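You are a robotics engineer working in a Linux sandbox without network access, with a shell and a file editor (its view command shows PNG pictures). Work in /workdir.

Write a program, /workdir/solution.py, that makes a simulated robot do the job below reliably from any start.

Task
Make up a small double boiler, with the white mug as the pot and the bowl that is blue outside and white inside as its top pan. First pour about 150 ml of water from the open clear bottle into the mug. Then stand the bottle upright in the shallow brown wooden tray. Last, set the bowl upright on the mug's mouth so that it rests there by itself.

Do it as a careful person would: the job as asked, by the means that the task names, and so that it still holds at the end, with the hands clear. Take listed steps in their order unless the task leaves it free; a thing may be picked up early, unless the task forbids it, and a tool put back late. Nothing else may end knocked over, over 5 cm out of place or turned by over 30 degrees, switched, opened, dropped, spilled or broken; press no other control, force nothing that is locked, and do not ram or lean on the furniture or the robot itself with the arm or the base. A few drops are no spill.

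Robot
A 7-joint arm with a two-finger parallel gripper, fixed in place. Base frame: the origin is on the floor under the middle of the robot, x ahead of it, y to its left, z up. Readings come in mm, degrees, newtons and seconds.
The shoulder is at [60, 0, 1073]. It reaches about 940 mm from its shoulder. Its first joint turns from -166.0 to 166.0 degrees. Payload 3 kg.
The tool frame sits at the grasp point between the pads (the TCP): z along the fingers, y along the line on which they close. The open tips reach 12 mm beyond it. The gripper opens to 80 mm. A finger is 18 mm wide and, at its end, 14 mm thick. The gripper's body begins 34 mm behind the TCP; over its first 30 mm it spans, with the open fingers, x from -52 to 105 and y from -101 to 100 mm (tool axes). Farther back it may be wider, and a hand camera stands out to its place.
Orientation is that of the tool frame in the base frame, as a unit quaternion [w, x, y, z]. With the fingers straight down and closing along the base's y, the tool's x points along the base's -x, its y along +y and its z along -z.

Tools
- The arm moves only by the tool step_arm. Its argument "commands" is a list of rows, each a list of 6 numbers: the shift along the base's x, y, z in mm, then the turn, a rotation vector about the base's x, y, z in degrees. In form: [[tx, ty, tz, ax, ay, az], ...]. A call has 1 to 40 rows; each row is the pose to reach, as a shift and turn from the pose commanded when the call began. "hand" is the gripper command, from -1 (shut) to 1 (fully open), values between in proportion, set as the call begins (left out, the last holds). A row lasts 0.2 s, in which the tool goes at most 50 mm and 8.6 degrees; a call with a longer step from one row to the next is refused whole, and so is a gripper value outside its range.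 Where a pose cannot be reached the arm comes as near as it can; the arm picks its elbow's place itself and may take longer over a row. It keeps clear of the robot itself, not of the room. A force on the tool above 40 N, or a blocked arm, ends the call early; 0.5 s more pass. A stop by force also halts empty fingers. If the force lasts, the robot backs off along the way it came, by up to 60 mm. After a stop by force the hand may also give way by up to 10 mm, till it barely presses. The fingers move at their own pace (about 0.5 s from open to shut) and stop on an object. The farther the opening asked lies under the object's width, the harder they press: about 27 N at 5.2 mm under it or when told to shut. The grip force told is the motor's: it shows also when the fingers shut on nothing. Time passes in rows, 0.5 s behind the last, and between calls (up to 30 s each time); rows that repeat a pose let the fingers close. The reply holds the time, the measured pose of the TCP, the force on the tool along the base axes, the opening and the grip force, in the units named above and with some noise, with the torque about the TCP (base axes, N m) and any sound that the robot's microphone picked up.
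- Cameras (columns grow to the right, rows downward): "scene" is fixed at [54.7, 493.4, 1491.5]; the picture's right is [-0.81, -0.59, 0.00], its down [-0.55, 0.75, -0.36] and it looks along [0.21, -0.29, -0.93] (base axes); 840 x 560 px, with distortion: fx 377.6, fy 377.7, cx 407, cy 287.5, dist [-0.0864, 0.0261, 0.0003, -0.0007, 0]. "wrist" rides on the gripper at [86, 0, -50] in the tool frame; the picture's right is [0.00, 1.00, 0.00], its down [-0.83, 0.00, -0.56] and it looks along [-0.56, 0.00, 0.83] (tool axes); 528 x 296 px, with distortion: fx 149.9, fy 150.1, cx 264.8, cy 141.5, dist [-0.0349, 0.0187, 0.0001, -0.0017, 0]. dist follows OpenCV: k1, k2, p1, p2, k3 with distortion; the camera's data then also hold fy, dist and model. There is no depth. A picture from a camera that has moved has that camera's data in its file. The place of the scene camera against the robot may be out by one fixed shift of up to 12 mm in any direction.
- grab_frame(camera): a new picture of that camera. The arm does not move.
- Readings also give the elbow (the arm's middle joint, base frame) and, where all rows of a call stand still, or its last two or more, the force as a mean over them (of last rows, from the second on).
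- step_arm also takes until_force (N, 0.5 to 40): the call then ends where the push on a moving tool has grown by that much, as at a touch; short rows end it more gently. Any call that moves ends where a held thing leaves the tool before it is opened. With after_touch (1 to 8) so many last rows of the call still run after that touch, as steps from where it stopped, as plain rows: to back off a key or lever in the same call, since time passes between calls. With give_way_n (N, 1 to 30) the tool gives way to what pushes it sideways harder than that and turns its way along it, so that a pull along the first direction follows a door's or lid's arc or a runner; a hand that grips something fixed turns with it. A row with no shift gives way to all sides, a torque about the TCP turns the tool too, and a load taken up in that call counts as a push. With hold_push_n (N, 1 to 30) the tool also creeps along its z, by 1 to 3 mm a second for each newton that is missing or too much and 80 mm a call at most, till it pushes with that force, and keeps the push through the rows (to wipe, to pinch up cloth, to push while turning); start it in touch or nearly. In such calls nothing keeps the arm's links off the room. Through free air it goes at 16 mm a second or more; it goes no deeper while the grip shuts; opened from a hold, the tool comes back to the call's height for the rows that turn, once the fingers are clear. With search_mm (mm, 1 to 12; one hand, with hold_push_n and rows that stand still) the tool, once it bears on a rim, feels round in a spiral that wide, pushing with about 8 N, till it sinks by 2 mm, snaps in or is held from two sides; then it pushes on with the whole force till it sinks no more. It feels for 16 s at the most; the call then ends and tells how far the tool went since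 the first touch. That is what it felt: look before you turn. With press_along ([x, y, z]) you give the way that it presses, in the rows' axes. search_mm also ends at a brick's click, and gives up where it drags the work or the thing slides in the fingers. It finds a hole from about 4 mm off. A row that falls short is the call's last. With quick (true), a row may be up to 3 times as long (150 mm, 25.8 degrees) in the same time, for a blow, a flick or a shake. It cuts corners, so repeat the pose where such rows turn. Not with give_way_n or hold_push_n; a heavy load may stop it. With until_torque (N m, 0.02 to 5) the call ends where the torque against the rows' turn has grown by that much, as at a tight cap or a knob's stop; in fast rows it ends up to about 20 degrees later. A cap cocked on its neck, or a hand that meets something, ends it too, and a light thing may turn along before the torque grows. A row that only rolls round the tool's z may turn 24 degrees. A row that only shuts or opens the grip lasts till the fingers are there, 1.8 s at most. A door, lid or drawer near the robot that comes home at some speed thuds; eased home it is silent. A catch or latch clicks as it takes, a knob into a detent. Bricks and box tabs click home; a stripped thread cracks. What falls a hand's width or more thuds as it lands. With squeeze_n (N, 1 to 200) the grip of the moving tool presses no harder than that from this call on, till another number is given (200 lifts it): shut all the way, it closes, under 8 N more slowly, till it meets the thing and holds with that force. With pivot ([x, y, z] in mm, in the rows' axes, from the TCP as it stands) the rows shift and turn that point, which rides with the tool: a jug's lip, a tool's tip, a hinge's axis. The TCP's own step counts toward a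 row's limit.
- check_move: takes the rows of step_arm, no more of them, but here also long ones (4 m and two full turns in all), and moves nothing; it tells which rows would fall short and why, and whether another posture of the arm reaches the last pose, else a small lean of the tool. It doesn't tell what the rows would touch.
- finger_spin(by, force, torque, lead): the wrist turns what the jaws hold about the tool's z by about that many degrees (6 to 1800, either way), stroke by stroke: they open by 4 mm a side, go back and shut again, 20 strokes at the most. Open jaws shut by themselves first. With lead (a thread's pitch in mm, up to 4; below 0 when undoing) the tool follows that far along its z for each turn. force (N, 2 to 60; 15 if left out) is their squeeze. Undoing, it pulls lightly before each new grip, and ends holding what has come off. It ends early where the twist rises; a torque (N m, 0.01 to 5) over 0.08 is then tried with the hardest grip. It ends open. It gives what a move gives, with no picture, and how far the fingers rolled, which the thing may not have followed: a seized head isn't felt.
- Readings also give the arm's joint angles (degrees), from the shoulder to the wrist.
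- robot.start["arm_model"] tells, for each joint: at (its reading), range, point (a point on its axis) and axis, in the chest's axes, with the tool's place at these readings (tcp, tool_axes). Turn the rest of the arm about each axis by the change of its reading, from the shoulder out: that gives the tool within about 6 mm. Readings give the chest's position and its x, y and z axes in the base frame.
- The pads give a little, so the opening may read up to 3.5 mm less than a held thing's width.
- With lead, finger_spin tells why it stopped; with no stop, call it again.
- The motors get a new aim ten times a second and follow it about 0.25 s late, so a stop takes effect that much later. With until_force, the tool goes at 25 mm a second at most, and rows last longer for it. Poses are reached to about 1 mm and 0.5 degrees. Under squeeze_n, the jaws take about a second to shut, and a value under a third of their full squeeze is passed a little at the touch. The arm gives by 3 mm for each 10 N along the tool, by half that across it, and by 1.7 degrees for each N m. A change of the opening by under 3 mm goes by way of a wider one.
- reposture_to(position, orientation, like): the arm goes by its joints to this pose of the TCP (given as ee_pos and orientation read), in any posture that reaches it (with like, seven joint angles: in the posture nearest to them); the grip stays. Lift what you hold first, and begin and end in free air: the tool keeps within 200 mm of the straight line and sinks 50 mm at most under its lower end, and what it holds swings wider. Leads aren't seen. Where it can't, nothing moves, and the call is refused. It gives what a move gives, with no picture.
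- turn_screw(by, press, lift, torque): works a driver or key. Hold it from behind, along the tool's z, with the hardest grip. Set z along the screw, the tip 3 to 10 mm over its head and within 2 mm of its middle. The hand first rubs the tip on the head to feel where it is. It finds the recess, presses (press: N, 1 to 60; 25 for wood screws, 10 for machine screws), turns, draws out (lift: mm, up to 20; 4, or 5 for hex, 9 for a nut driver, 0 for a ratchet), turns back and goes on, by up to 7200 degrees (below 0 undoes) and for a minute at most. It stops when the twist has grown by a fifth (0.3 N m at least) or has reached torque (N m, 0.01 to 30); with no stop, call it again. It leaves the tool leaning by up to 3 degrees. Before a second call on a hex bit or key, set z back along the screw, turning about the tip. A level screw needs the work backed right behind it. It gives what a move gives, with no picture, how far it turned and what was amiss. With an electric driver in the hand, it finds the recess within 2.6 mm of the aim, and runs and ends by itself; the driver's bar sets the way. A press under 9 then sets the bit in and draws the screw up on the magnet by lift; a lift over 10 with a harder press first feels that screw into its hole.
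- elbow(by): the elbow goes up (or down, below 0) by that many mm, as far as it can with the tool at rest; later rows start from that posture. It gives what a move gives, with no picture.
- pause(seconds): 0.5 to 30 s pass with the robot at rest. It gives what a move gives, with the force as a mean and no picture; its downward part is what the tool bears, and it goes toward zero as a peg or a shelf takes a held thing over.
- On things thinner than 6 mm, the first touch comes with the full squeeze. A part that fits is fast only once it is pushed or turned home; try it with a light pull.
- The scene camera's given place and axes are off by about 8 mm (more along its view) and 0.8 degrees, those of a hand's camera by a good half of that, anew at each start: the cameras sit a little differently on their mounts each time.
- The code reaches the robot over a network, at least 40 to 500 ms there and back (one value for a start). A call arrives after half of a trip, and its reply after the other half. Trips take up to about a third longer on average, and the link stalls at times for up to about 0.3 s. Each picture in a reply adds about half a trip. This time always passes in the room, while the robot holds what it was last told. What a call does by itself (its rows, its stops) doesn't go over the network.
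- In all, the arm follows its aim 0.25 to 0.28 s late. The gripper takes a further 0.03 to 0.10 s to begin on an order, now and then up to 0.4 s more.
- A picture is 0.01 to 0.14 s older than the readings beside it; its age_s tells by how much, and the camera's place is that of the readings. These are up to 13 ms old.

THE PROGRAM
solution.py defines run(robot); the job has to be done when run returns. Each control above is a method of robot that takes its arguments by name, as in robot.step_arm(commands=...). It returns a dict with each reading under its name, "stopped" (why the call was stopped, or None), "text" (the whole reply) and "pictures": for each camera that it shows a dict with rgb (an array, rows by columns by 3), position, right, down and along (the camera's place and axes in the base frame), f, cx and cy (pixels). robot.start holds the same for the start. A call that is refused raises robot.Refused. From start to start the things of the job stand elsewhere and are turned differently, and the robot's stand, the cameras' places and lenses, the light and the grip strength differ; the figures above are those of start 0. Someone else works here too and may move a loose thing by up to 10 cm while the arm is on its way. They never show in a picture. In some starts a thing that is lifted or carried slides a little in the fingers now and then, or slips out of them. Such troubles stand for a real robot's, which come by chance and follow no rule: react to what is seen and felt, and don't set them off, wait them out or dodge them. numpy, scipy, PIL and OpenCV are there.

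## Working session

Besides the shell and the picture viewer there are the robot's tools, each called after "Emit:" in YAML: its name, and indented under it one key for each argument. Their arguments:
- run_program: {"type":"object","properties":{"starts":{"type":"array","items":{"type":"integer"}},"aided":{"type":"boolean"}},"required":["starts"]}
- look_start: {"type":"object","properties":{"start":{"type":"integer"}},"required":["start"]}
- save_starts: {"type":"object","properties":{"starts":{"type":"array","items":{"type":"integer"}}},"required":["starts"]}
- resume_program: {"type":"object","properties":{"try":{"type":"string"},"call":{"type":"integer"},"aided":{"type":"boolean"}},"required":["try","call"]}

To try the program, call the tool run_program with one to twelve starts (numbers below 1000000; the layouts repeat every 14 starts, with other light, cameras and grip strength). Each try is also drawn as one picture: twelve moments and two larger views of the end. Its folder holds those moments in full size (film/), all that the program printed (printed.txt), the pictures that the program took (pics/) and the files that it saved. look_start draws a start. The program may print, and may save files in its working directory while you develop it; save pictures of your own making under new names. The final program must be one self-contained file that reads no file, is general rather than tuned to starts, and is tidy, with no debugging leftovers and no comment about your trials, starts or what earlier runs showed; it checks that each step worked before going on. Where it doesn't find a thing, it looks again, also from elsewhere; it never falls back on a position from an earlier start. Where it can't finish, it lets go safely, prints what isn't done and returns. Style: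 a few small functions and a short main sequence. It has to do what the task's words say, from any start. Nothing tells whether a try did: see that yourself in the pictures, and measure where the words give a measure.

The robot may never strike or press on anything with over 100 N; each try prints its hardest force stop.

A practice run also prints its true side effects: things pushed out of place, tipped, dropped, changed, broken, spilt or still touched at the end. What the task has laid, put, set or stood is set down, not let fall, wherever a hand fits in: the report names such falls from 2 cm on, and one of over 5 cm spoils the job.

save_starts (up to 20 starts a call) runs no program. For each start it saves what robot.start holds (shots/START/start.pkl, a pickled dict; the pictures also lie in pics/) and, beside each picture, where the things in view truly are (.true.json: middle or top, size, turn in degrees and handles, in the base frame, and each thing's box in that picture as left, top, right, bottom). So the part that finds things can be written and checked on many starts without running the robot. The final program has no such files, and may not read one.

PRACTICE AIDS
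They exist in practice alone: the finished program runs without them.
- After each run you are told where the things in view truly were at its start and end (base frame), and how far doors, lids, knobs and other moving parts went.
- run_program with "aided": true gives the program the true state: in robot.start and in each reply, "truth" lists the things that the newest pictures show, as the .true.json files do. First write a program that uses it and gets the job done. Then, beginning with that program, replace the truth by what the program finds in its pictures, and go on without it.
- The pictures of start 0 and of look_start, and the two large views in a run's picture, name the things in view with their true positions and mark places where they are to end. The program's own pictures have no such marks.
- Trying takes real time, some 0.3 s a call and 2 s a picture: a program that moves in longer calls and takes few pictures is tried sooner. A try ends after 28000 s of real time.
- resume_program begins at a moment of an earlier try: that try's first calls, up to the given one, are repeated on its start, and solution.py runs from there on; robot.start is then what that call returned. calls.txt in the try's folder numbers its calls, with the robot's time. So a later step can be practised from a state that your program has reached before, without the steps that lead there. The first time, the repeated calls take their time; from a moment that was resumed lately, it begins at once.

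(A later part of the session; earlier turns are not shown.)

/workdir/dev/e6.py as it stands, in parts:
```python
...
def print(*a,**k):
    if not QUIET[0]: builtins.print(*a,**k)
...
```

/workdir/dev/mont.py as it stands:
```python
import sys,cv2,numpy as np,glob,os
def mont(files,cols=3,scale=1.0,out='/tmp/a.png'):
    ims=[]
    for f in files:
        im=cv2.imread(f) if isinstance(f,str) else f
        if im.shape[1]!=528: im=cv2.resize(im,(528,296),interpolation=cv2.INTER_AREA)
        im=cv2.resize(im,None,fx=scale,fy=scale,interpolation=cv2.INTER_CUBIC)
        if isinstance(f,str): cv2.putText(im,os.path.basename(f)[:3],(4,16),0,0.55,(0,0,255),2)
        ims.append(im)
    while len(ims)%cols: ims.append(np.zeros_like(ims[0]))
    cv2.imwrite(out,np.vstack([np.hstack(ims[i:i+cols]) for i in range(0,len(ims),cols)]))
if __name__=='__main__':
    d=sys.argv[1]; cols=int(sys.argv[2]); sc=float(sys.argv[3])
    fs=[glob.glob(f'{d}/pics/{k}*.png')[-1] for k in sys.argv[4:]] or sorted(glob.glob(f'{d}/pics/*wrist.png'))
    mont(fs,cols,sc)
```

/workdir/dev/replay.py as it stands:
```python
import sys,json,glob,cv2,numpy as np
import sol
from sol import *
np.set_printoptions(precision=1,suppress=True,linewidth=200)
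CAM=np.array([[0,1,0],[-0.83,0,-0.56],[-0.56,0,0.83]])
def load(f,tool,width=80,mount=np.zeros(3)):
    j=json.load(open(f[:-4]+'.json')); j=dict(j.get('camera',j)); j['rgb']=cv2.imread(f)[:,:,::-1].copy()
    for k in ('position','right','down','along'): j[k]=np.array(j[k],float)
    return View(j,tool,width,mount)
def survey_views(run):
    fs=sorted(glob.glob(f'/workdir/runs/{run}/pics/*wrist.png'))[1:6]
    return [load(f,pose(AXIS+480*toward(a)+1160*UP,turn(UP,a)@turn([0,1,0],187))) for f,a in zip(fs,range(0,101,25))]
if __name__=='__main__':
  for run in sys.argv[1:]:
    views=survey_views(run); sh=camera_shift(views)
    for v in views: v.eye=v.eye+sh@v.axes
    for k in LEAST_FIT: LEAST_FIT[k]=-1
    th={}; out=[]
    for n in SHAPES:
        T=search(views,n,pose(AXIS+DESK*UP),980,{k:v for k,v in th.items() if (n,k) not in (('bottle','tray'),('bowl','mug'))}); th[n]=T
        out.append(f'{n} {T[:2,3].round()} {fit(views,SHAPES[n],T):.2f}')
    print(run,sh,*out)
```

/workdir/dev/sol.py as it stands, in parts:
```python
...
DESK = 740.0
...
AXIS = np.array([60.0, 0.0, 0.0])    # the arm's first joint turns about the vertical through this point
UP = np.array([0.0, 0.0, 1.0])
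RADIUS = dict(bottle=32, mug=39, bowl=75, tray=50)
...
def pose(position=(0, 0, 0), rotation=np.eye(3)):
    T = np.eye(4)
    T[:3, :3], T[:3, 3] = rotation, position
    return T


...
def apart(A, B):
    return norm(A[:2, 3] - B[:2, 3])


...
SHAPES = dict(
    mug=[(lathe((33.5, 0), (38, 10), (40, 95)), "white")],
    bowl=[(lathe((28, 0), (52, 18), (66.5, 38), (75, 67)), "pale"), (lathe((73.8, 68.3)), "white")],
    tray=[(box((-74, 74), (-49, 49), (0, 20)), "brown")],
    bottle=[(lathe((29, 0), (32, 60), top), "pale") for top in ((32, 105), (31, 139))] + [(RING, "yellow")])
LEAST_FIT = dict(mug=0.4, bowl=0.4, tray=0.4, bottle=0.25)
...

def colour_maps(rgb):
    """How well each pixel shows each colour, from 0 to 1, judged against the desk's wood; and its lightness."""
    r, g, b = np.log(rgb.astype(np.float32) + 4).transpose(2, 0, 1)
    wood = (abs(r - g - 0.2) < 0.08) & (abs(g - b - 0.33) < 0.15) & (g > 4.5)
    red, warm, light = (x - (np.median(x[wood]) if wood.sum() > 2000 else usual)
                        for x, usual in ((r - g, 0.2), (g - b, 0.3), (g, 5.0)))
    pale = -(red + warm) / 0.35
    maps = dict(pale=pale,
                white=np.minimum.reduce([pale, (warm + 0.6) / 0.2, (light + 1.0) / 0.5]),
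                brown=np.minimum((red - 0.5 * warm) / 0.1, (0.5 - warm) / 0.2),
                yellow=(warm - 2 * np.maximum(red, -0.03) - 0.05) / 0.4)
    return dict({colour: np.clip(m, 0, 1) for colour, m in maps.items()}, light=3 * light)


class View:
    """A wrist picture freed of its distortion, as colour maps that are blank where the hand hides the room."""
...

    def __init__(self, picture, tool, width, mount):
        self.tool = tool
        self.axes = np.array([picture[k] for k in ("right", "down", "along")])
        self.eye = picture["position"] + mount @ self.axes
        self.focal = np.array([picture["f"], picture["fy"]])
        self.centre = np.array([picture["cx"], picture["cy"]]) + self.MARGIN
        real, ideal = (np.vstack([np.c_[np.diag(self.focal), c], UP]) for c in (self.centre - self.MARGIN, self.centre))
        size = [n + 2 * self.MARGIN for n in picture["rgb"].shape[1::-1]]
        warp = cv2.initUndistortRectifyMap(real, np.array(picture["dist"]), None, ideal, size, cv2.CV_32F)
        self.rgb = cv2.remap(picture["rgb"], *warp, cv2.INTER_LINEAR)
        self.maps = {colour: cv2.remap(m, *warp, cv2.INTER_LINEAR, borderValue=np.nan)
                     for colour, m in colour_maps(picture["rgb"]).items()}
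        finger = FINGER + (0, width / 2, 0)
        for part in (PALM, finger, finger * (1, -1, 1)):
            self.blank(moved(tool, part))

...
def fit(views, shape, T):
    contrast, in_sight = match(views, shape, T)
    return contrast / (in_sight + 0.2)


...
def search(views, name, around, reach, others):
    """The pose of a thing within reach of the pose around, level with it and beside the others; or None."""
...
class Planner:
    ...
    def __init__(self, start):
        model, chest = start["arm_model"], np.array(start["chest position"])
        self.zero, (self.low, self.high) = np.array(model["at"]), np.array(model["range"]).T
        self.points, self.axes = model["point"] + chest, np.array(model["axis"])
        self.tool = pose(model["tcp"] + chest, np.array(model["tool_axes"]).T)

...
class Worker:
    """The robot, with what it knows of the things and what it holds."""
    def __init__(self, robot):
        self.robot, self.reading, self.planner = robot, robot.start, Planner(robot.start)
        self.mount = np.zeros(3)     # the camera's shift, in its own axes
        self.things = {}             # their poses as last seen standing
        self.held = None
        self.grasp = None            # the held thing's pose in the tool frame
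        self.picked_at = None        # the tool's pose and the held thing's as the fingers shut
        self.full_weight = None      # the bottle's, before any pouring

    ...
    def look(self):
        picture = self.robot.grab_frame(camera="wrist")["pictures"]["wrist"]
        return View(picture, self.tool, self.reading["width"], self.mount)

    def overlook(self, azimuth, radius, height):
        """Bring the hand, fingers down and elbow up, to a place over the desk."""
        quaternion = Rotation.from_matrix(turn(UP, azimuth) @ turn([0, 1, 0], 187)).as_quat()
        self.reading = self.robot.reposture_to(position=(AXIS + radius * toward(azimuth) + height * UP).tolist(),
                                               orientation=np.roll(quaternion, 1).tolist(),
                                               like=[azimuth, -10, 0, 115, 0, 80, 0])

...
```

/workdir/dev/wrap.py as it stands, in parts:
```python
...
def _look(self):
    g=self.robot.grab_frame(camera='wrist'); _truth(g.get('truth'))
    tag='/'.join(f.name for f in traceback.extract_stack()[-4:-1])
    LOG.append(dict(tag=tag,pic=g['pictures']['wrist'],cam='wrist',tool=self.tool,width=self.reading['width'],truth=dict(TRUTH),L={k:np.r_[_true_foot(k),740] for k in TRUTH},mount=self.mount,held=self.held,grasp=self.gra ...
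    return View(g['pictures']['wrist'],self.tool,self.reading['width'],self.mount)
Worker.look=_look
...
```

View /tmp/a.png

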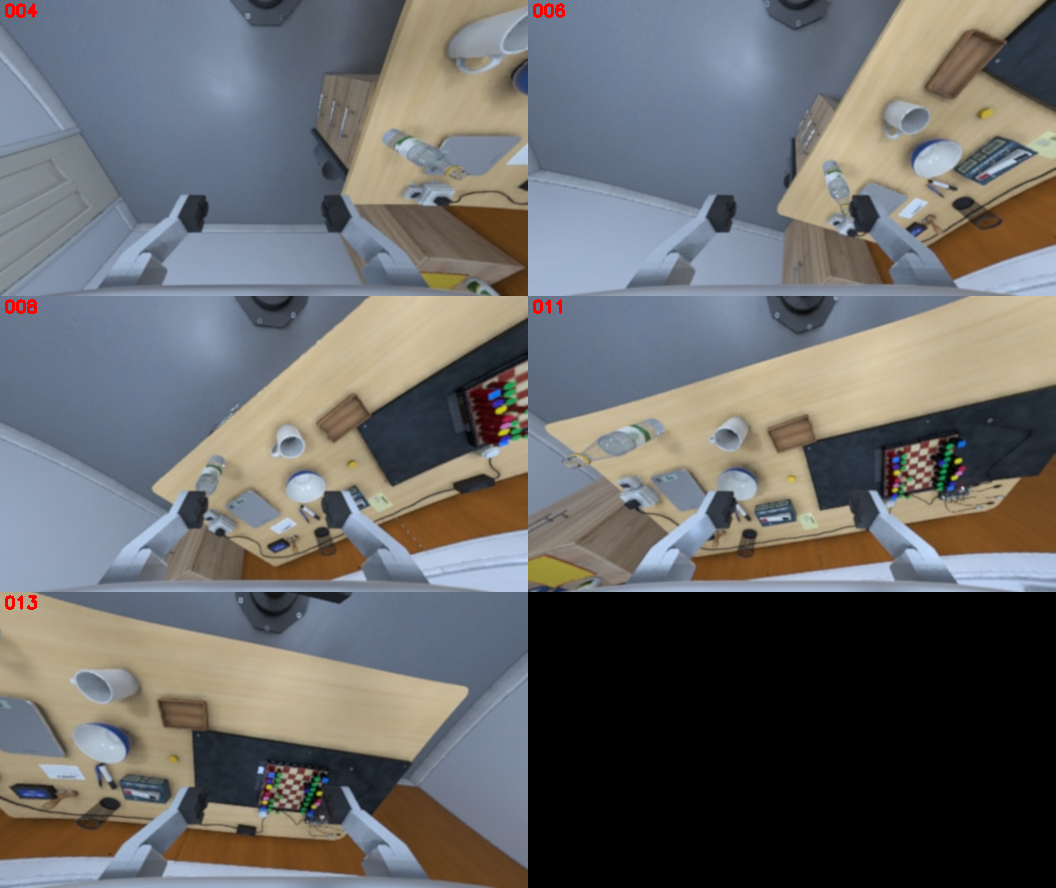

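```bash
cd /workdir/dev; ls ../shots | tr '\n' ' '; python - <<'E'
import cv2,numpy as np,glob
def stats(f):
    rgb=cv2.imread(f)[:,:,::-1]
    r,g,b=np.log(rgb.astype(np.float32)+4).transpose(2,0,1)
    wood=(abs(r-g-0.2)<0.08)&(abs(g-b-0.33)<0.15)&(g>4.5)
    loose=(r-g>0.03)&(r-g<0.4)&(g-b>0.1)&(g-b<0.6)&(g>4.5)
    H,xe,ye=np.histogram2d((r-g)[loose],(g-b)[loose],bins=(37,50),range=((0.03,0.4),(0.1,0.6)))
    H=cv2.GaussianBlur(H,(0,0),1.5); i,j=np.unravel_index(H.argmax(),H.shape)
    return f'n {wood.sum():6d} med {np.median((r-g)[wood]):.2f} {np.median((g-b)[wood]):.2f} {np.median(g[wood]):.2f} | loose {loose.sum():6d} mode {xe[i]+.005:.2f} {ye[j]+.005:.2f} med {np.median((r-g)[loose]):.2f} {np.median((g-b)[loose]):.2f} {np.median(g[loose]):.2f}'
print()
for f in sorted(glob.glob('../runs/019_start909/pics/*wrist.png'))[:6]: print(f[-22:],stats(f))
for d in sorted(glob.glob('../runs/019_start*')): 
    f=sorted(glob.glob(d+'/pics/*wrist.png'))[4]; print(d[-10:],stats(f))
E
```

```text
0 1 10 11 12 13 2 3 4 5 6 7 8 9 
909/pics/000_wrist.png n    389 med 0.15 0.25 4.64 | loose  31595 mode 0.08 0.18 med 0.08 0.19 5.05
909/pics/004_wrist.png n    300 med 0.14 0.24 4.71 | loose  26960 mode 0.09 0.21 med 0.08 0.20 5.04
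909/pics/006_wrist.png n   1941 med 0.19 0.22 4.67 | loose  35027 mode 0.09 0.21 med 0.08 0.20 5.13
909/pics/008_wrist.png n   1746 med 0.20 0.24 4.67 | loose  41060 mode 0.09 0.20 med 0.08 0.20 5.18
909/pics/011_wrist.png n   1856 med 0.20 0.25 4.70 | loose  56153 mode 0.08 0.20 med 0.08 0.19 5.20
909/pics/013_wrist.png n   1390 med 0.18 0.25 4.62 | loose  53616 mode 0.09 0.20 med 0.08 0.20 5.11
9_start101 n  47584 med 0.19 0.29 5.37 | loose  60370 mode 0.15 0.30 med 0.18 0.29 5.37
_start1010 n  48460 med 0.15 0.26 5.10 | loose  51829 mode 0.15 0.26 med 0.15 0.26 5.10
_start1111 n  48729 med 0.18 0.28 5.15 | loose  58252 mode 0.18 0.28 med 0.18 0.27 5.13
_start1212 n  56008 med 0.18 0.31 5.00 | loose  61101 mode 0.18 0.32 med 0.18 0.31 4.99
9_start202 n  60517 med 0.21 0.32 5.01 | loose  66122 mode 0.21 0.33 med 0.21 0.32 5.00
9_start303 n  45543 med 0.14 0.26 5.14 | loose  55770 mode 0.14 0.26 med 0.14 0.25 5.12
9_start404 n  44093 med 0.21 0.35 5.09 | loose  47805 mode 0.21 0.35 med 0.21 0.35 5.09
9_start505 n  45810 med 0.20 0.29 5.05 | loose  49222 mode 0.20 0.30 med 0.20 0.29 5.05
9_start606 n  56131 med 0.18 0.28 5.16 | loose  64871 mode 0.18 0.29 med 0.18 0.28 5.14
9_start707 n  54515 med 0.19 0.33 4.97 | loose  57928 mode 0.20 0.33 med 0.19 0.32 4.96
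9_start808 n  56716 med 0.15 0.29 5.07 | loose  64887 mode 0.15 0.30 med 0.15 0.29 5.06
9_start909 n   1856 med 0.20 0.25 4.70 | loose  56153 mode 0.08 0.20 med 0.08 0.19 5.20
```

Emit:
save_starts:
  starts: [2000,2001,2002,2003,2004,2005,2006,2007,2008,2009,2010,2011,2012,2013,2014,2015,2016,2017,2018,2019]

```text
shots/2000: start.pkl, pics/000_scene.true.json, pics/000_wrist.true.json
shots/2001: start.pkl, pics/000_scene.true.json, pics/000_wrist.true.json
shots/2002: start.pkl, pics/000_scene.true.json, pics/000_wrist.true.json
shots/2003: start.pkl, pics/000_scene.true.json, pics/000_wrist.true.json
shots/2004: start.pkl, pics/000_scene.true.json, pics/000_wrist.true.json
shots/2005: start.pkl, pics/000_scene.true.json, pics/000_wrist.true.json
shots/2006: start.pkl, pics/000_scene.true.json, pics/000_wrist.true.json
shots/2007: start.pkl, pics/000_scene.true.json, pics/000_wrist.true.json
shots/2008: start.pkl, pics/000_scene.true.json, pics/000_wrist.true.json
shots/2009: start.pkl, pics/000_scene.true.json, pics/000_wrist.true.json
shots/2010: start.pkl, pics/000_scene.true.json, pics/000_wrist.true.json
shots/2011: start.pkl, pics/000_scene.true.json, pics/000_wrist.true.json
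shots/2012: start.pkl, pics/000_scene.true.json, pics/000_wrist.true.json
shots/2013: start.pkl, pics/000_scene.true.json, pics/000_wrist.true.json
shots/2014: start.pkl, pics/000_scene.true.json, pics/000_wrist.true.json
shots/2015: start.pkl, pics/000_scene.true.json, pics/000_wrist.true.json
shots/2016: start.pkl, pics/000_scene.true.json, pics/000_wrist.true.json
shots/2017: start.pkl, pics/000_scene.true.json, pics/000_wrist.true.json
shots/2018: start.pkl, pics/000_scene.true.json, pics/000_wrist.true.json
shots/2019: start.pkl, pics/000_scene.true.json, pics/000_wrist.true.json
```

Emit:
save_starts:
  starts: [2020,2021,2022,2023,2024,2025,2026,2027,2028,2029,2030,2031,2032,2033,2034,2035,2036,2037,2038,2039]

```text
shots/2020: start.pkl, pics/000_scene.true.json, pics/000_wrist.true.json
shots/2021: start.pkl, pics/000_scene.true.json, pics/000_wrist.true.json
shots/2022: start.pkl, pics/000_scene.true.json, pics/000_wrist.true.json
shots/2023: start.pkl, pics/000_scene.true.json, pics/000_wrist.true.json
shots/2024: start.pkl, pics/000_scene.true.json, pics/000_wrist.true.json
shots/2025: start.pkl, pics/000_scene.true.json, pics/000_wrist.true.json
shots/2026: start.pkl, pics/000_scene.true.json, pics/000_wrist.true.json
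shots/2027: start.pkl, pics/000_scene.true.json, pics/000_wrist.true.json
shots/2028: start.pkl, pics/000_scene.true.json, pics/000_wrist.true.json
shots/2029: start.pkl, pics/000_scene.true.json, pics/000_wrist.true.json
shots/2030: start.pkl, pics/000_scene.true.json, pics/000_wrist.true.json
shots/2031: start.pkl, pics/000_scene.true.json, pics/000_wrist.true.json
shots/2032: start.pkl, pics/000_scene.true.json, pics/000_wrist.true.json
shots/2033: start.pkl, pics/000_scene.true.json, pics/000_wrist.true.json
shots/2034: start.pkl, pics/000_scene.true.json, pics/000_wrist.true.json
shots/2035: start.pkl, pics/000_scene.true.json, pics/000_wrist.true.json
shots/2036: start.pkl, pics/000_scene.true.json, pics/000_wrist.true.json
shots/2037: start.pkl, pics/000_scene.true.json, pics/000_wrist.true.json
shots/2038: start.pkl, pics/000_scene.true.json, pics/000_wrist.true.json
shots/2039: start.pkl, pics/000_scene.true.json, pics/000_wrist.true.json
```

Emit:
save_starts:
  starts: [2040,2041,2042,2043,2044,2045,2046,2047,2048,2049,2050,2051,2052,2053,2054,2055,2056,2057,2058,2059]

```text
shots/2040: start.pkl, pics/000_scene.true.json, pics/000_wrist.true.json
shots/2041: start.pkl, pics/000_scene.true.json, pics/000_wrist.true.json
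shots/2042: start.pkl, pics/000_scene.true.json, pics/000_wrist.true.json
shots/2043: start.pkl, pics/000_scene.true.json, pics/000_wrist.true.json
shots/2044: start.pkl, pics/000_scene.true.json, pics/000_wrist.true.json
shots/2045: start.pkl, pics/000_scene.true.json, pics/000_wrist.true.json
shots/2046: start.pkl, pics/000_scene.true.json, pics/000_wrist.true.json
shots/2047: start.pkl, pics/000_scene.true.json, pics/000_wrist.true.json
shots/2048: start.pkl, pics/000_scene.true.json, pics/000_wrist.true.json
shots/2049: start.pkl, pics/000_scene.true.json, pics/000_wrist.true.json
shots/2050: start.pkl, pics/000_scene.true.json, pics/000_wrist.true.json
shots/2051: start.pkl, pics/000_scene.true.json, pics/000_wrist.true.json
shots/2052: start.pkl, pics/000_scene.true.json, pics/000_wrist.true.json
shots/2053: start.pkl, pics/000_scene.true.json, pics/000_wrist.true.json
shots/2054: start.pkl, pics/000_scene.true.json, pics/000_wrist.true.json
shots/2055: start.pkl, pics/000_scene.true.json, pics/000_wrist.true.json
shots/2056: start.pkl, pics/000_scene.true.json, pics/000_wrist.true.json
shots/2057: start.pkl, pics/000_scene.true.json, pics/000_wrist.true.json
shots/2058: start.pkl, pics/000_scene.true.json, pics/000_wrist.true.json
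shots/2059: start.pkl, pics/000_scene.true.json, pics/000_wrist.true.json
```

Emit:
save_starts:
  starts: [2060,2061,2062,2063,2064,2065,2066,2067,2068,2069,2070,2071,2072,2073,2074,2075,2076,2077,2078,2079]

```text
shots/2060: start.pkl, pics/000_scene.true.json, pics/000_wrist.true.json
shots/2061: start.pkl, pics/000_scene.true.json, pics/000_wrist.true.json
shots/2062: start.pkl, pics/000_scene.true.json, pics/000_wrist.true.json
shots/2063: start.pkl, pics/000_scene.true.json, pics/000_wrist.true.json
shots/2064: start.pkl, pics/000_scene.true.json, pics/000_wrist.true.json
shots/2065: start.pkl, pics/000_scene.true.json, pics/000_wrist.true.json
shots/2066: start.pkl, pics/000_scene.true.json, pics/000_wrist.true.json
shots/2067: start.pkl, pics/000_scene.true.json, pics/000_wrist.true.json
shots/2068: start.pkl, pics/000_scene.true.json, pics/000_wrist.true.json
shots/2069: start.pkl, pics/000_scene.true.json, pics/000_wrist.true.json
shots/2070: start.pkl, pics/000_scene.true.json, pics/000_wrist.true.json
shots/2071: start.pkl, pics/000_scene.true.json, pics/000_wrist.true.json
shots/2072: start.pkl, pics/000_scene.true.json, pics/000_wrist.true.json
shots/2073: start.pkl, pics/000_scene.true.json, pics/000_wrist.true.json
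shots/2074: start.pkl, pics/000_scene.true.json, pics/000_wrist.true.json
shots/2075: start.pkl, pics/000_scene.true.json, pics/000_wrist.true.json
shots/2076: start.pkl, pics/000_scene.true.json, pics/000_wrist.true.json
shots/2077: start.pkl, pics/000_scene.true.json, pics/000_wrist.true.json
shots/2078: start.pkl, pics/000_scene.true.json, pics/000_wrist.true.json
shots/2079: start.pkl, pics/000_scene.true.json, pics/000_wrist.true.json
```

Emit:
save_starts:
  starts: [2080,2081,2082,2083,2084,2085,2086,2087,2088,2089,2090,2091,2092,2093,2094,2095,2096,2097,2098,2099]

```text
shots/2080: start.pkl, pics/000_scene.true.json, pics/000_wrist.true.json
shots/2081: start.pkl, pics/000_scene.true.json, pics/000_wrist.true.json
shots/2082: start.pkl, pics/000_scene.true.json, pics/000_wrist.true.json
shots/2083: start.pkl, pics/000_scene.true.json, pics/000_wrist.true.json
shots/2084: start.pkl, pics/000_scene.true.json, pics/000_wrist.true.json
shots/2085: start.pkl, pics/000_scene.true.json, pics/000_wrist.true.json
shots/2086: start.pkl, pics/000_scene.true.json, pics/000_wrist.true.json
shots/2087: start.pkl, pics/000_scene.true.json, pics/000_wrist.true.json
shots/2088: start.pkl, pics/000_scene.true.json, pics/000_wrist.true.json
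shots/2089: start.pkl, pics/000_scene.true.json, pics/000_wrist.true.json
shots/2090: start.pkl, pics/000_scene.true.json, pics/000_wrist.true.json
shots/2091: start.pkl, pics/000_scene.true.json, pics/000_wrist.true.json
shots/2092: start.pkl, pics/000_scene.true.json, pics/000_wrist.true.json
shots/2093: start.pkl, pics/000_scene.true.json, pics/000_wrist.true.json
shots/2094: start.pkl, pics/000_scene.true.json, pics/000_wrist.true.json
shots/2095: start.pkl, pics/000_scene.true.json, pics/000_wrist.true.json
shots/2096: start.pkl, pics/000_scene.true.json, pics/000_wrist.true.json
shots/2097: start.pkl, pics/000_scene.true.json, pics/000_wrist.true.json
shots/2098: start.pkl, pics/000_scene.true.json, pics/000_wrist.true.json
shots/2099: start.pkl, pics/000_scene.true.json, pics/000_wrist.true.json
```

Emit:
save_starts:
  starts: [2100,2101,2102,2103,2104,2105,2106,2107,2108,2109,2110,2111,2112,2113,2114,2115,2116,2117,2118,2119]

```text
shots/2100: start.pkl, pics/000_scene.true.json, pics/000_wrist.true.json
shots/2101: start.pkl, pics/000_scene.true.json, pics/000_wrist.true.json
shots/2102: start.pkl, pics/000_scene.true.json, pics/000_wrist.true.json
shots/2103: start.pkl, pics/000_scene.true.json, pics/000_wrist.true.json
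shots/2104: start.pkl, pics/000_scene.true.json, pics/000_wrist.true.json
shots/2105: start.pkl, pics/000_scene.true.json, pics/000_wrist.true.json
shots/2106: start.pkl, pics/000_scene.true.json, pics/000_wrist.true.json
shots/2107: start.pkl, pics/000_scene.true.json, pics/000_wrist.true.json
shots/2108: start.pkl, pics/000_scene.true.json, pics/000_wrist.true.json
shots/2109: start.pkl, pics/000_scene.true.json, pics/000_wrist.true.json
shots/2110: start.pkl, pics/000_scene.true.json, pics/000_wrist.true.json
shots/2111: start.pkl, pics/000_scene.true.json, pics/000_wrist.true.json
shots/2112: start.pkl, pics/000_scene.true.json, pics/000_wrist.true.json
shots/2113: start.pkl, pics/000_scene.true.json, pics/000_wrist.true.json
shots/2114: start.pkl, pics/000_scene.true.json, pics/000_wrist.true.json
shots/2115: start.pkl, pics/000_scene.true.json, pics/000_wrist.true.json
shots/2116: start.pkl, pics/000_scene.true.json, pics/000_wrist.true.json
shots/2117: start.pkl, pics/000_scene.true.json, pics/000_wrist.true.json
shots/2118: start.pkl, pics/000_scene.true.json, pics/000_wrist.true.json
shots/2119: start.pkl, pics/000_scene.true.json, pics/000_wrist.true.json
```

Emit:
save_starts:
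  starts: [2120,2121,2122,2123,2124,2125,2126,2127,2128,2129,2130,2131,2132,2133,2134,2135,2136,2137,2138,2139]

```text
shots/2120: start.pkl, pics/000_scene.true.json, pics/000_wrist.true.json
shots/2121: start.pkl, pics/000_scene.true.json, pics/000_wrist.true.json
shots/2122: start.pkl, pics/000_scene.true.json, pics/000_wrist.true.json
shots/2123: start.pkl, pics/000_scene.true.json, pics/000_wrist.true.json
shots/2124: start.pkl, pics/000_scene.true.json, pics/000_wrist.true.json
shots/2125: start.pkl, pics/000_scene.true.json, pics/000_wrist.true.json
shots/2126: start.pkl, pics/000_scene.true.json, pics/000_wrist.true.json
shots/2127: start.pkl, pics/000_scene.true.json, pics/000_wrist.true.json
shots/2128: start.pkl, pics/000_scene.true.json, pics/000_wrist.true.json
shots/2129: start.pkl, pics/000_scene.true.json, pics/000_wrist.true.json
shots/2130: start.pkl, pics/000_scene.true.json, pics/000_wrist.true.json
shots/2131: start.pkl, pics/000_scene.true.json, pics/000_wrist.true.json
shots/2132: start.pkl, pics/000_scene.true.json, pics/000_wrist.true.json
shots/2133: start.pkl, pics/000_scene.true.json, pics/000_wrist.true.json
shots/2134: start.pkl, pics/000_scene.true.json, pics/000_wrist.true.json
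shots/2135: start.pkl, pics/000_scene.true.json, pics/000_wrist.true.json
shots/2136: start.pkl, pics/000_scene.true.json, pics/000_wrist.true.json
shots/2137: start.pkl, pics/000_scene.true.json, pics/000_wrist.true.json
shots/2138: start.pkl, pics/000_scene.true.json, pics/000_wrist.true.json
shots/2139: start.pkl, pics/000_scene.true.json, pics/000_wrist.true.json
```

```bash
cd /workdir/dev; cat ../shots/2000/pics/000_wrist.true.json | head -c 900; echo; cat > casts.py <<'E'
import cv2,numpy as np,glob,pickle,json
from sol import *
def desk_pixels(st):
    p=st['pictures']['wrist']; rgb=p['rgb']
    r,g,b=np.log(rgb.astype(np.float32)+4).transpose(2,0,1)
    loose=(r-b>0.12)&(r-g<0.42)&(g-b<0.7)&(g>4.3)
    H,xe,ye=np.histogram2d((r-g)[loose],(g-b)[loose],bins=(60,80),range=((-0.1,0.5),(0,0.8)))
    H=cv2.GaussianBlur(H,(0,0),1.5); i,j=np.unravel_index(H.argmax(),H.shape); m=xe[i]+.005,ye[j]+.005
    w=(abs(r-g-m[0])<0.04)&(abs(g-b-m[1])<0.06)
    palm=[np.median(x[-6:,200:330]) for x in (r-g,g-b,g)]
    return m[0],m[1],np.median(g[w]),w.sum(),*palm,(rgb.max(2)>=254).mean()
if __name__=='__main__':
    R=[]
    for d in sorted(glob.glob('../shots/*')):
        st=pickle.load(open(d+'/start.pkl','rb')); R.append((int(d.split('/')[-1]),)+desk_pixels(st))
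    R=np.array(R); np.save('casts.npy',R); np.set_printoptions(precision=2,suppress=True,linewidth=200)
    print(np.percentile(R[:,1:],[0,2,10,50,90,98,100],axis=0))
    for c in (1,2,3): o=R[np.argsort(R[:,c])]; print(c); print(o[[0,1,2,3,-4,-3,-2,-1]])
E
python casts.py
```

```text
{"time_s": 0.0, "things": [{"name": "water bottle", "centre": [761.0, 33.0, 846.0], "size": [64.0, 64.0, 213.0], "yaw": -106.0, "tilt": 0, "foot_top_z": [740.0, 953.0], "box": [225, 165, 247, 218]}, {"name": "mug", "centre": [635.0, 115.0, 787.0], "size": [116.0, 78.0, 95.0], "yaw": -45.0, "tilt": 0, "foot_top_z": [740.0, 835.0], "handles": [[673.0, 77.0, 795.0]], "box": [246, 136, 272, 169]}, {"name": "piece tray", "top": [293.0, 402.0, 745.0], "size": [136.0, 86.0], "yaw": -155.0}, {"name": "bowl", "centre": [813.0, 219.0, 774.0], "size": [150.0, 148.0, 68.0], "yaw": -45.0, "tilt": 0, "foot_top_z": [740.0, 808.0], "box": [265, 173, 300, 201]}]}
[[    0.08     0.21     4.8  20853.      -0.1     -0.11     4.46     0.  ]
 [    0.11     0.24     4.89 22256.76    -0.05    -0.09     4.66     0.  ]
 [    0.14     0.26     4.96 25765.1     -0.01    -0.07     4.74     0.  ]
 [    0.18     0.29     5.08 32071.5      0.04    -0.02     4.88     0.  ]
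 [    0.21     0.34     5.2  36907.5      0.09     0.04     5.06     0.  ]
 [    0.24     0.36     5.31 40665.58     0.11     0.09     5.15     0.03]
 [    0.26     0.39     5.34 44874.       0.14     0.13     5.2      0.08]]
1
[[ 2096.       0.08     0.24     5.07 33448.      -0.1     -0.1      5.19     0.  ]
 [ 2125.       0.1      0.24     5.16 33483.      -0.09    -0.1      4.96     0.  ]
 [ 2113.       0.11     0.26     5.09 32635.      -0.04    -0.05     4.82     0.  ]
 [ 2035.       0.11     0.27     5.04 21800.      -0.05    -0.07     4.85     0.  ]
 [ 2002.       0.25     0.33     4.91 33810.       0.08    -0.01     4.79     0.  ]
 [ 2087.       0.25     0.3      5.04 31528.       0.11     0.01     4.79     0.  ]
 [ 2078.       0.25     0.36     5.02 29297.       0.11     0.05     4.78     0.  ]
 [ 2127.       0.26     0.34     4.96 23798.       0.09    -0.01     4.89     0.  ]]
2
[[ 2115.       0.18     0.21     5.08 31811.       0.02    -0.09     4.84     0.  ]
 [ 2000.       0.17     0.23     5.24 30979.       0.01    -0.08     4.93     0.  ]
 [ 2014.       0.12     0.23     5.09 31918.      -0.05    -0.11     4.9      0.  ]
 [ 2011.       0.17     0.24     5.11 28930.       0.04    -0.06     4.79     0.  ]
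 [ 2078.       0.25     0.36     5.02 29297.       0.11     0.05     4.78     0.  ]
 [ 2044.       0.24     0.38     5.1  29964.       0.09     0.05     4.91     0.  ]
 [ 2124.       0.21     0.38     5.01 25751.       0.06     0.03     4.8      0.  ]
 [ 2007.       0.2      0.39     4.91 23115.       0.05     0.04     4.74     0.  ]]
3
[[ 2060.       0.18     0.26     4.8  34061.      -0.02    -0.09     4.86     0.  ]
 [ 2012.       0.21     0.33     4.87 31404.       0.07     0.01     4.71     0.  ]
 [ 2137.       0.2      0.3      4.88 23721.       0.03    -0.04     4.79     0.  ]
 [ 2102.       0.21     0.3      4.89 33860.       0.1      0.02     4.74     0.  ]
 [ 2055.       0.18     0.29     5.31 28761.       0.      -0.04     5.1      0.04]
 [ 2063.       0.12     0.3      5.31 31530.       0.03     0.05     4.92     0.  ]
 [   11.       0.15     0.26     5.31 31792.       0.01    -0.05     5.04     0.03]
 [ 2085.       0.14     0.27     5.34 22723.      -0.01    -0.05     5.06     0.03]]
```

```bash
cd /workdir/dev; python - <<'E'
s=open('sol.py').read()
def rep(a,b):
    global s
    assert s.count(a)==1,a
    s=s.replace(a,b)
rep('''def colour_maps(rgb):
    """How well each pixel shows each colour, from 0 to 1, judged against the desk's wood; and its lightness."""
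    r, g, b = np.log(rgb.astype(np.float32) + 4).transpose(2, 0, 1)
    wood = (abs(r - g - 0.2) < 0.08) & (abs(g - b - 0.33) < 0.15) & (g > 4.5)
    red, warm, light = (x - (np.median(x[wood]) if wood.sum() > 2000 else usual)
                        for x, usual in ((r - g, 0.2), (g - b, 0.3), (g, 5.0)))
''','''def tones(rgb):
    """Each pixel's redness, warmth and lightness, on a log scale."""
    r, g, b = np.log(rgb.astype(np.float32) + 4).transpose(2, 0, 1)
    return np.dstack([r - g, g - b, g])


def wood_tone(rgb, about, within):
    """The tones of the desk's wood in a picture, sought about the given ones."""
    wood = tones(rgb)[(abs(tones(rgb) - about) < within).all(2)]
    return np.median(wood, 0) if len(wood) > 2000 else np.float32(about)


def colour_maps(rgb, wood):
    """How well each pixel shows each colour, from 0 to 1, judged against the desk's wood; and its lightness."""
    red, warm, light = (tones(rgb) - wood_tone(rgb, wood, (0.08, 0.13, 0.6))).transpose(2, 0, 1)
''')
rep('def __init__(self, picture, tool, width, mount):','def __init__(self, picture, tool, width, mount, wood):')
rep('colour_maps(picture["rgb"]).items()','colour_maps(picture["rgb"], wood).items()')
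rep('''        self.things = {}             # their''','''        self.wood = wood_tone(robot.start["pictures"]["wrist"]["rgb"], (0.18, 0.31, 5.1), (0.2, 0.18, 0.6))
        self.things = {}             # their''')
rep('self.reading["width"], self.mount)','self.reading["width"], self.mount, self.wood)')
open('sol.py','w').write(s)
w=open('wrap.py').read()
w=w.replace("self.reading['width'],self.mount)","self.reading['width'],self.mount,self.wood)").replace("mount=self.mount,","mount=self.mount,wood=self.wood,")
open('wrap.py','w').write(w)
r=open('replay.py').read()
r=r.replace("return View(j,tool,width,mount)","w=wood_tone(cv2.imread(f.rsplit('/',1)[0]+'/000_wrist.png')[:,:,::-1],(0.18,0.31,5.1),(0.2,0.18,0.6))\n    return View(j,tool,width,mount,w)")
open('replay.py','w').write(r)
E
python replay.py $(cd ../runs; ls -d 019_*); python - <<'E'
import sys; sys.path.insert(0,'/workdir/dev')
import numpy as np,pickle,cv2
from sol import *
R=np.load('/workdir/dev/casts.npy'); D=[]; Q=[]
for row in R:
    st=pickle.load(open(f'/workdir/shots/{int(row[0])}/start.pkl','rb')); rgb=st['pictures']['wrist']['rgb']
    w=wood_tone(rgb,(0.18,0.31,5.1),(0.2,0.18,0.6)); D.append(w-row[1:4])
    g=rgb[:,:,1].astype(np.float32); noise=np.std((g-cv2.blur(g,(5,5)))[-7:-2,200:330])
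    t=tones(rgb)[-7:-2,200:330]; cn=np.std(t[...,1]-cv2.blur(t[...,1],(9,3)))
    a=abs(cv2.Sobel(g,cv2.CV_32F,1,0)); b=abs(cv2.Sobel(cv2.GaussianBlur(g,(0,0),2),cv2.CV_32F,1,0))
    Q.append((row[0],noise,cn*100,np.percentile(a,99.7)/np.percentile(b,99.7)))
np.set_printoptions(precision=3,suppress=True,linewidth=200)
print(np.percentile(D,[0,50,100],axis=0)); Q=np.array(Q); print(np.percentile(Q[:,1:],[0,50,100],axis=0))
for c in (1,2,3): o=Q[np.argsort(Q[:,c])]; print(c,o[:4,0].astype(int),o[-4:,0].astype(int))
E
```

```text
019_start101 [ 2.6 -1.8 13.2] mug [403. 581.] 0.65 bowl [472. 780.] 0.61 tray [ 52. 536.] 0.61 bottle [547. 505.] 0.42
019_start1010 [ 1.5 -1.   5.9] mug [411. 341.] 0.58 bowl [600. 433.] 0.65 tray [318. 493.] 0.64 bottle [705.  97.] 0.30
019_start1111 [-3.6 -0.5  5. ] mug [354. 578.] 0.63 bowl [424. 776.] 0.59 tray [148. 560.] 0.63 bottle [494. 598.] 0.42
019_start1212 [-2.9  1.8  7.9] mug [302. 527.] 0.55 bowl [370. 720.] 0.57 tray [163. 450.] 0.58 bottle [300. 404.] 0.27
019_start202 [ 1.7 -2.   7.1] mug [402. 480.] 0.66 bowl [471. 677.] 0.66 tray [  7. 404.] 0.57 bottle [616. 574.] 0.35
019_start303 [-0.5 -0.1 -2.4] mug [346. 580.] 0.64 bowl [414. 779.] 0.62 tray [154. 477.] 0.63 bottle [703. 612.] 0.35
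019_start404 [-0.1 -1.  -4.6] mug [623. 126.] 0.60 bowl [813. 216.] 0.60 tray [296. 400.] 0.63 bottle [761.  31.] 0.34
019_start505 [ 1.8 -4.7  0.2] mug [587.  94.] 0.58 bowl [775. 187.] 0.59 tray [294. 352.] 0.62 bottle [ 774. -163.] 0.36
019_start606 [1.4 1.2 5.7] mug [401. 527.] 0.63 bowl [471. 723.] 0.60 tray [194. 467.] 0.63 bottle [750. 447.] 0.40
019_start707 [-2.9  3.7 -0.4] mug [350. 528.] 0.63 bowl [419. 726.] 0.62 tray [185. 553.] 0.60 bottle [498. 556.] 0.42
019_start808 [2.8 2.5 6.7] mug [404. 481.] 0.63 bowl [476. 678.] 0.62 tray [ 57. 409.] 0.58 bottle [605. 407.] 0.43
019_start909 [ 0.4 -3.4 -0.8] mug [401. 529.] 0.63 bowl [470. 726.] 0.60 tray [224. 604.] 0.65 bottle [678. 448.] 0.42
[[-0.007 -0.014 -0.063]
 [-0.    -0.003 -0.012]
 [ 0.006  0.005  0.021]]
[[ 0.679  0.324  1.639]
 [ 0.798  0.486  2.139]
 [13.852 10.383  2.638]]
1 [2051 2131 2080 2078] [2003 2116 2031 2139]
2 [2032 2074 2108 2001] [2098 2013 2031 2139]
3 [2039 2044 2072    3] [   2 2082 2083 2087]
```

```bash
cd /workdir/dev; cat > e7.py <<'E'

def run(robot):
    w=Worker(robot)
    for radius,height in ((400,1140),(480,1160),(560,1140),(620,1140),(400,1220)):
        out=[]
        for az in (50,0,-25,-45,0,50,100,110,120,130,140,100):
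            try: w.overlook(az,radius,height); out.append(str(az))
            except robot.Refused as e: out.append(f'X{az}')
        print(radius,height,*out)
E
cat sol.py e7.py > ../solution.py
```

```text
(no output)
```

Emit:
run_program:
  starts: [909,2096]
  aided: true

```text
start 909: the program ran to its end; ended at 111 s after 60 calls; force stops 0; side effects: none; picture: runs/027_start909/film.png
truly, at the start (base frame, mm): water bottle middle [679.0, 452.0, 846.0], turned -79.0 degrees; mug middle [418.0, 530.0, 787.0], turned 0.0 degrees; piece tray top [224.0, 602.0, 745.0], turned -174.0 degrees; bowl middle [470.0, 730.0, 774.0], turned 0.0 degrees
truly, at the end (base frame, mm): water bottle middle [679.0, 452.0, 846.0], turned -79.0 degrees; mug middle [418.0, 530.0, 787.0], turned 0.0 degrees; piece tray top [224.0, 602.0, 745.0], turned -174.0 degrees; bowl middle [470.0, 730.0, 774.0], turned 0.0 degrees
400 1140 50 0 -25 -45 0 50 100 110 X120 X130 X140 100
480 1160 50 0 -25 -45 0 50 100 110 X120 X130 X140 100
560 1140 50 0 -25 -45 0 50 100 110 120 X130 X140 100
620 1140 50 0 -25 -45 0 50 100 110 120 X130 X140 100
400 1220 50 0 -25 -45 0 50 100 X110 X120 X130 X140 100

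start 2096: the program ran to its end; ended at 95 s after 60 calls; force stops 0; side effects: none; picture: runs/027_start2096/film.png
truly, at the start (base frame, mm): water bottle middle [602.0, 410.0, 846.0], turned -111.0 degrees; mug middle [418.0, 480.0, 787.0], turned 0.0 degrees; piece tray top [52.0, 406.0, 745.0], turned 96.0 degrees; bowl middle [470.0, 680.0, 774.0], turned 0.0 degrees
truly, at the end (base frame, mm): water bottle middle [602.0, 410.0, 846.0], turned -111.0 degrees; mug middle [418.0, 480.0, 787.0], turned 0.0 degrees; piece tray top [52.0, 406.0, 745.0], turned 96.0 degrees; bowl middle [470.0, 680.0, 774.0], turned 0.0 degrees
400 1140 50 0 -25 -45 0 50 100 110 X120 X130 X140 100
480 1160 50 0 -25 -45 0 50 100 110 X120 X130 X140 100
560 1140 50 0 -25 -45 0 50 100 110 120 X130 X140 100
620 1140 50 0 -25 -45 0 50 100 110 120 X130 X140 100
400 1220 50 0 -25 -45 0 50 100 110 X120 X130 X140 100
```

```bash
cd /workdir/dev; cat > t_fp.py <<'E'
import sys,glob,pickle,numpy as np,sol
from sol import *
from multiprocessing import Pool
def one(f):
    L=pickle.load(open(f,'rb'))
    if len(L)<7 or not isinstance(L[0],dict) or 'survey' not in L[0].get('tag','') or 'survey' not in L[4]['tag'] or 'survey' in L[5]['tag']: return None
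    wood=wood_tone(L[3]['pic']['rgb'],(0.18,0.31,5.1),(0.2,0.18,0.6))
    views=[View(l['pic'],l['tool'],l['width'],L[5]['mount'],wood) for l in L[:5]]
    for k in LEAST_FIT: LEAST_FIT[k]=-1
    tr={k:pose(np.r_[v[:2],DESK]) for k,v in L[5]['L'].items()}
    if len(tr)<4: return None
    out=[]
    for n in SHAPES:
        o={k:v for k,v in tr.items() if k!=n}
        T=search(views,n,pose(AXIS+DESK*UP),980,o)
        RADIUS['x']=70; F=search(views,n,pose(AXIS+DESK*UP),980,dict(o,x=tr[n]))
        out+= [fit(views,SHAPES[n],T),fit(views,SHAPES[n],F),apart(T,tr[n])]
    return f.split('/')[2],out
if __name__=='__main__':
    fs=sorted(glob.glob('../runs/01[278]*/log.pkl'))
    R=[r for r in Pool(2).map(one,fs) if r]
    np.set_printoptions(precision=2,suppress=True,linewidth=200)
    A=np.array([r[1] for r in R]); print(list(SHAPES),len(A)); print(A.min(0)); print(np.median(A,0)); print(A.max(0))
    for n,o in R: print(n,np.array(o[9:]),end=' ')
E
time python t_fp.py; python - <<'E'
import sys; sys.path.insert(0,'/workdir/dev')
from mont import mont
mont([f'/workdir/shots/{s}/pics/000_wrist.png' for s in (2139,2031,2096,2127,2039,2085)],2)
E
```

```text
['mug', 'bowl', 'tray', 'bottle'] 18
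[0.52 0.19 0.84 0.53 0.29 1.1  0.54 0.26 0.21 0.3  0.13 1.74]
[0.61 0.35 2.07 0.6  0.33 4.47 0.62 0.29 3.05 0.39 0.17 4.04]
[0.65 0.48 4.74 0.66 0.36 8.22 0.65 0.64 6.73 0.46 0.2  7.45]
012_start20 [0.33 0.15 5.33] 012_start21 [0.39 0.2  4.74] 012_start24 [0.42 0.14 4.  ] 012_start25 [0.33 0.14 3.05] 012_start26 [0.35 0.15 4.97] 012_start27 [0.44 0.17 7.45] 017_start14 [0.44 0.2  3.48] 017_start15 [0.39 0.18 2.29] 017_start16 [0.3  0.2  3.15] 017_start17 [0.46 0.18 2.06] 017_start19 [0.42 0.18 4.09] 017_start22 [0.31 0.19 1.81] 018_start10 [0.4  0.16 1.74] 018_start11 [0.35 0.14 6.28] 018_start24 [0.42 0.14 4.67] 018_start25 [0.33 0.13 3.05] 018_start27 [0.44 0.17 6.53] 018_start6 [0.3  0.16 6.68] 
real	5m47.706s
user	10m15.863s
sys	0m29.429s
```

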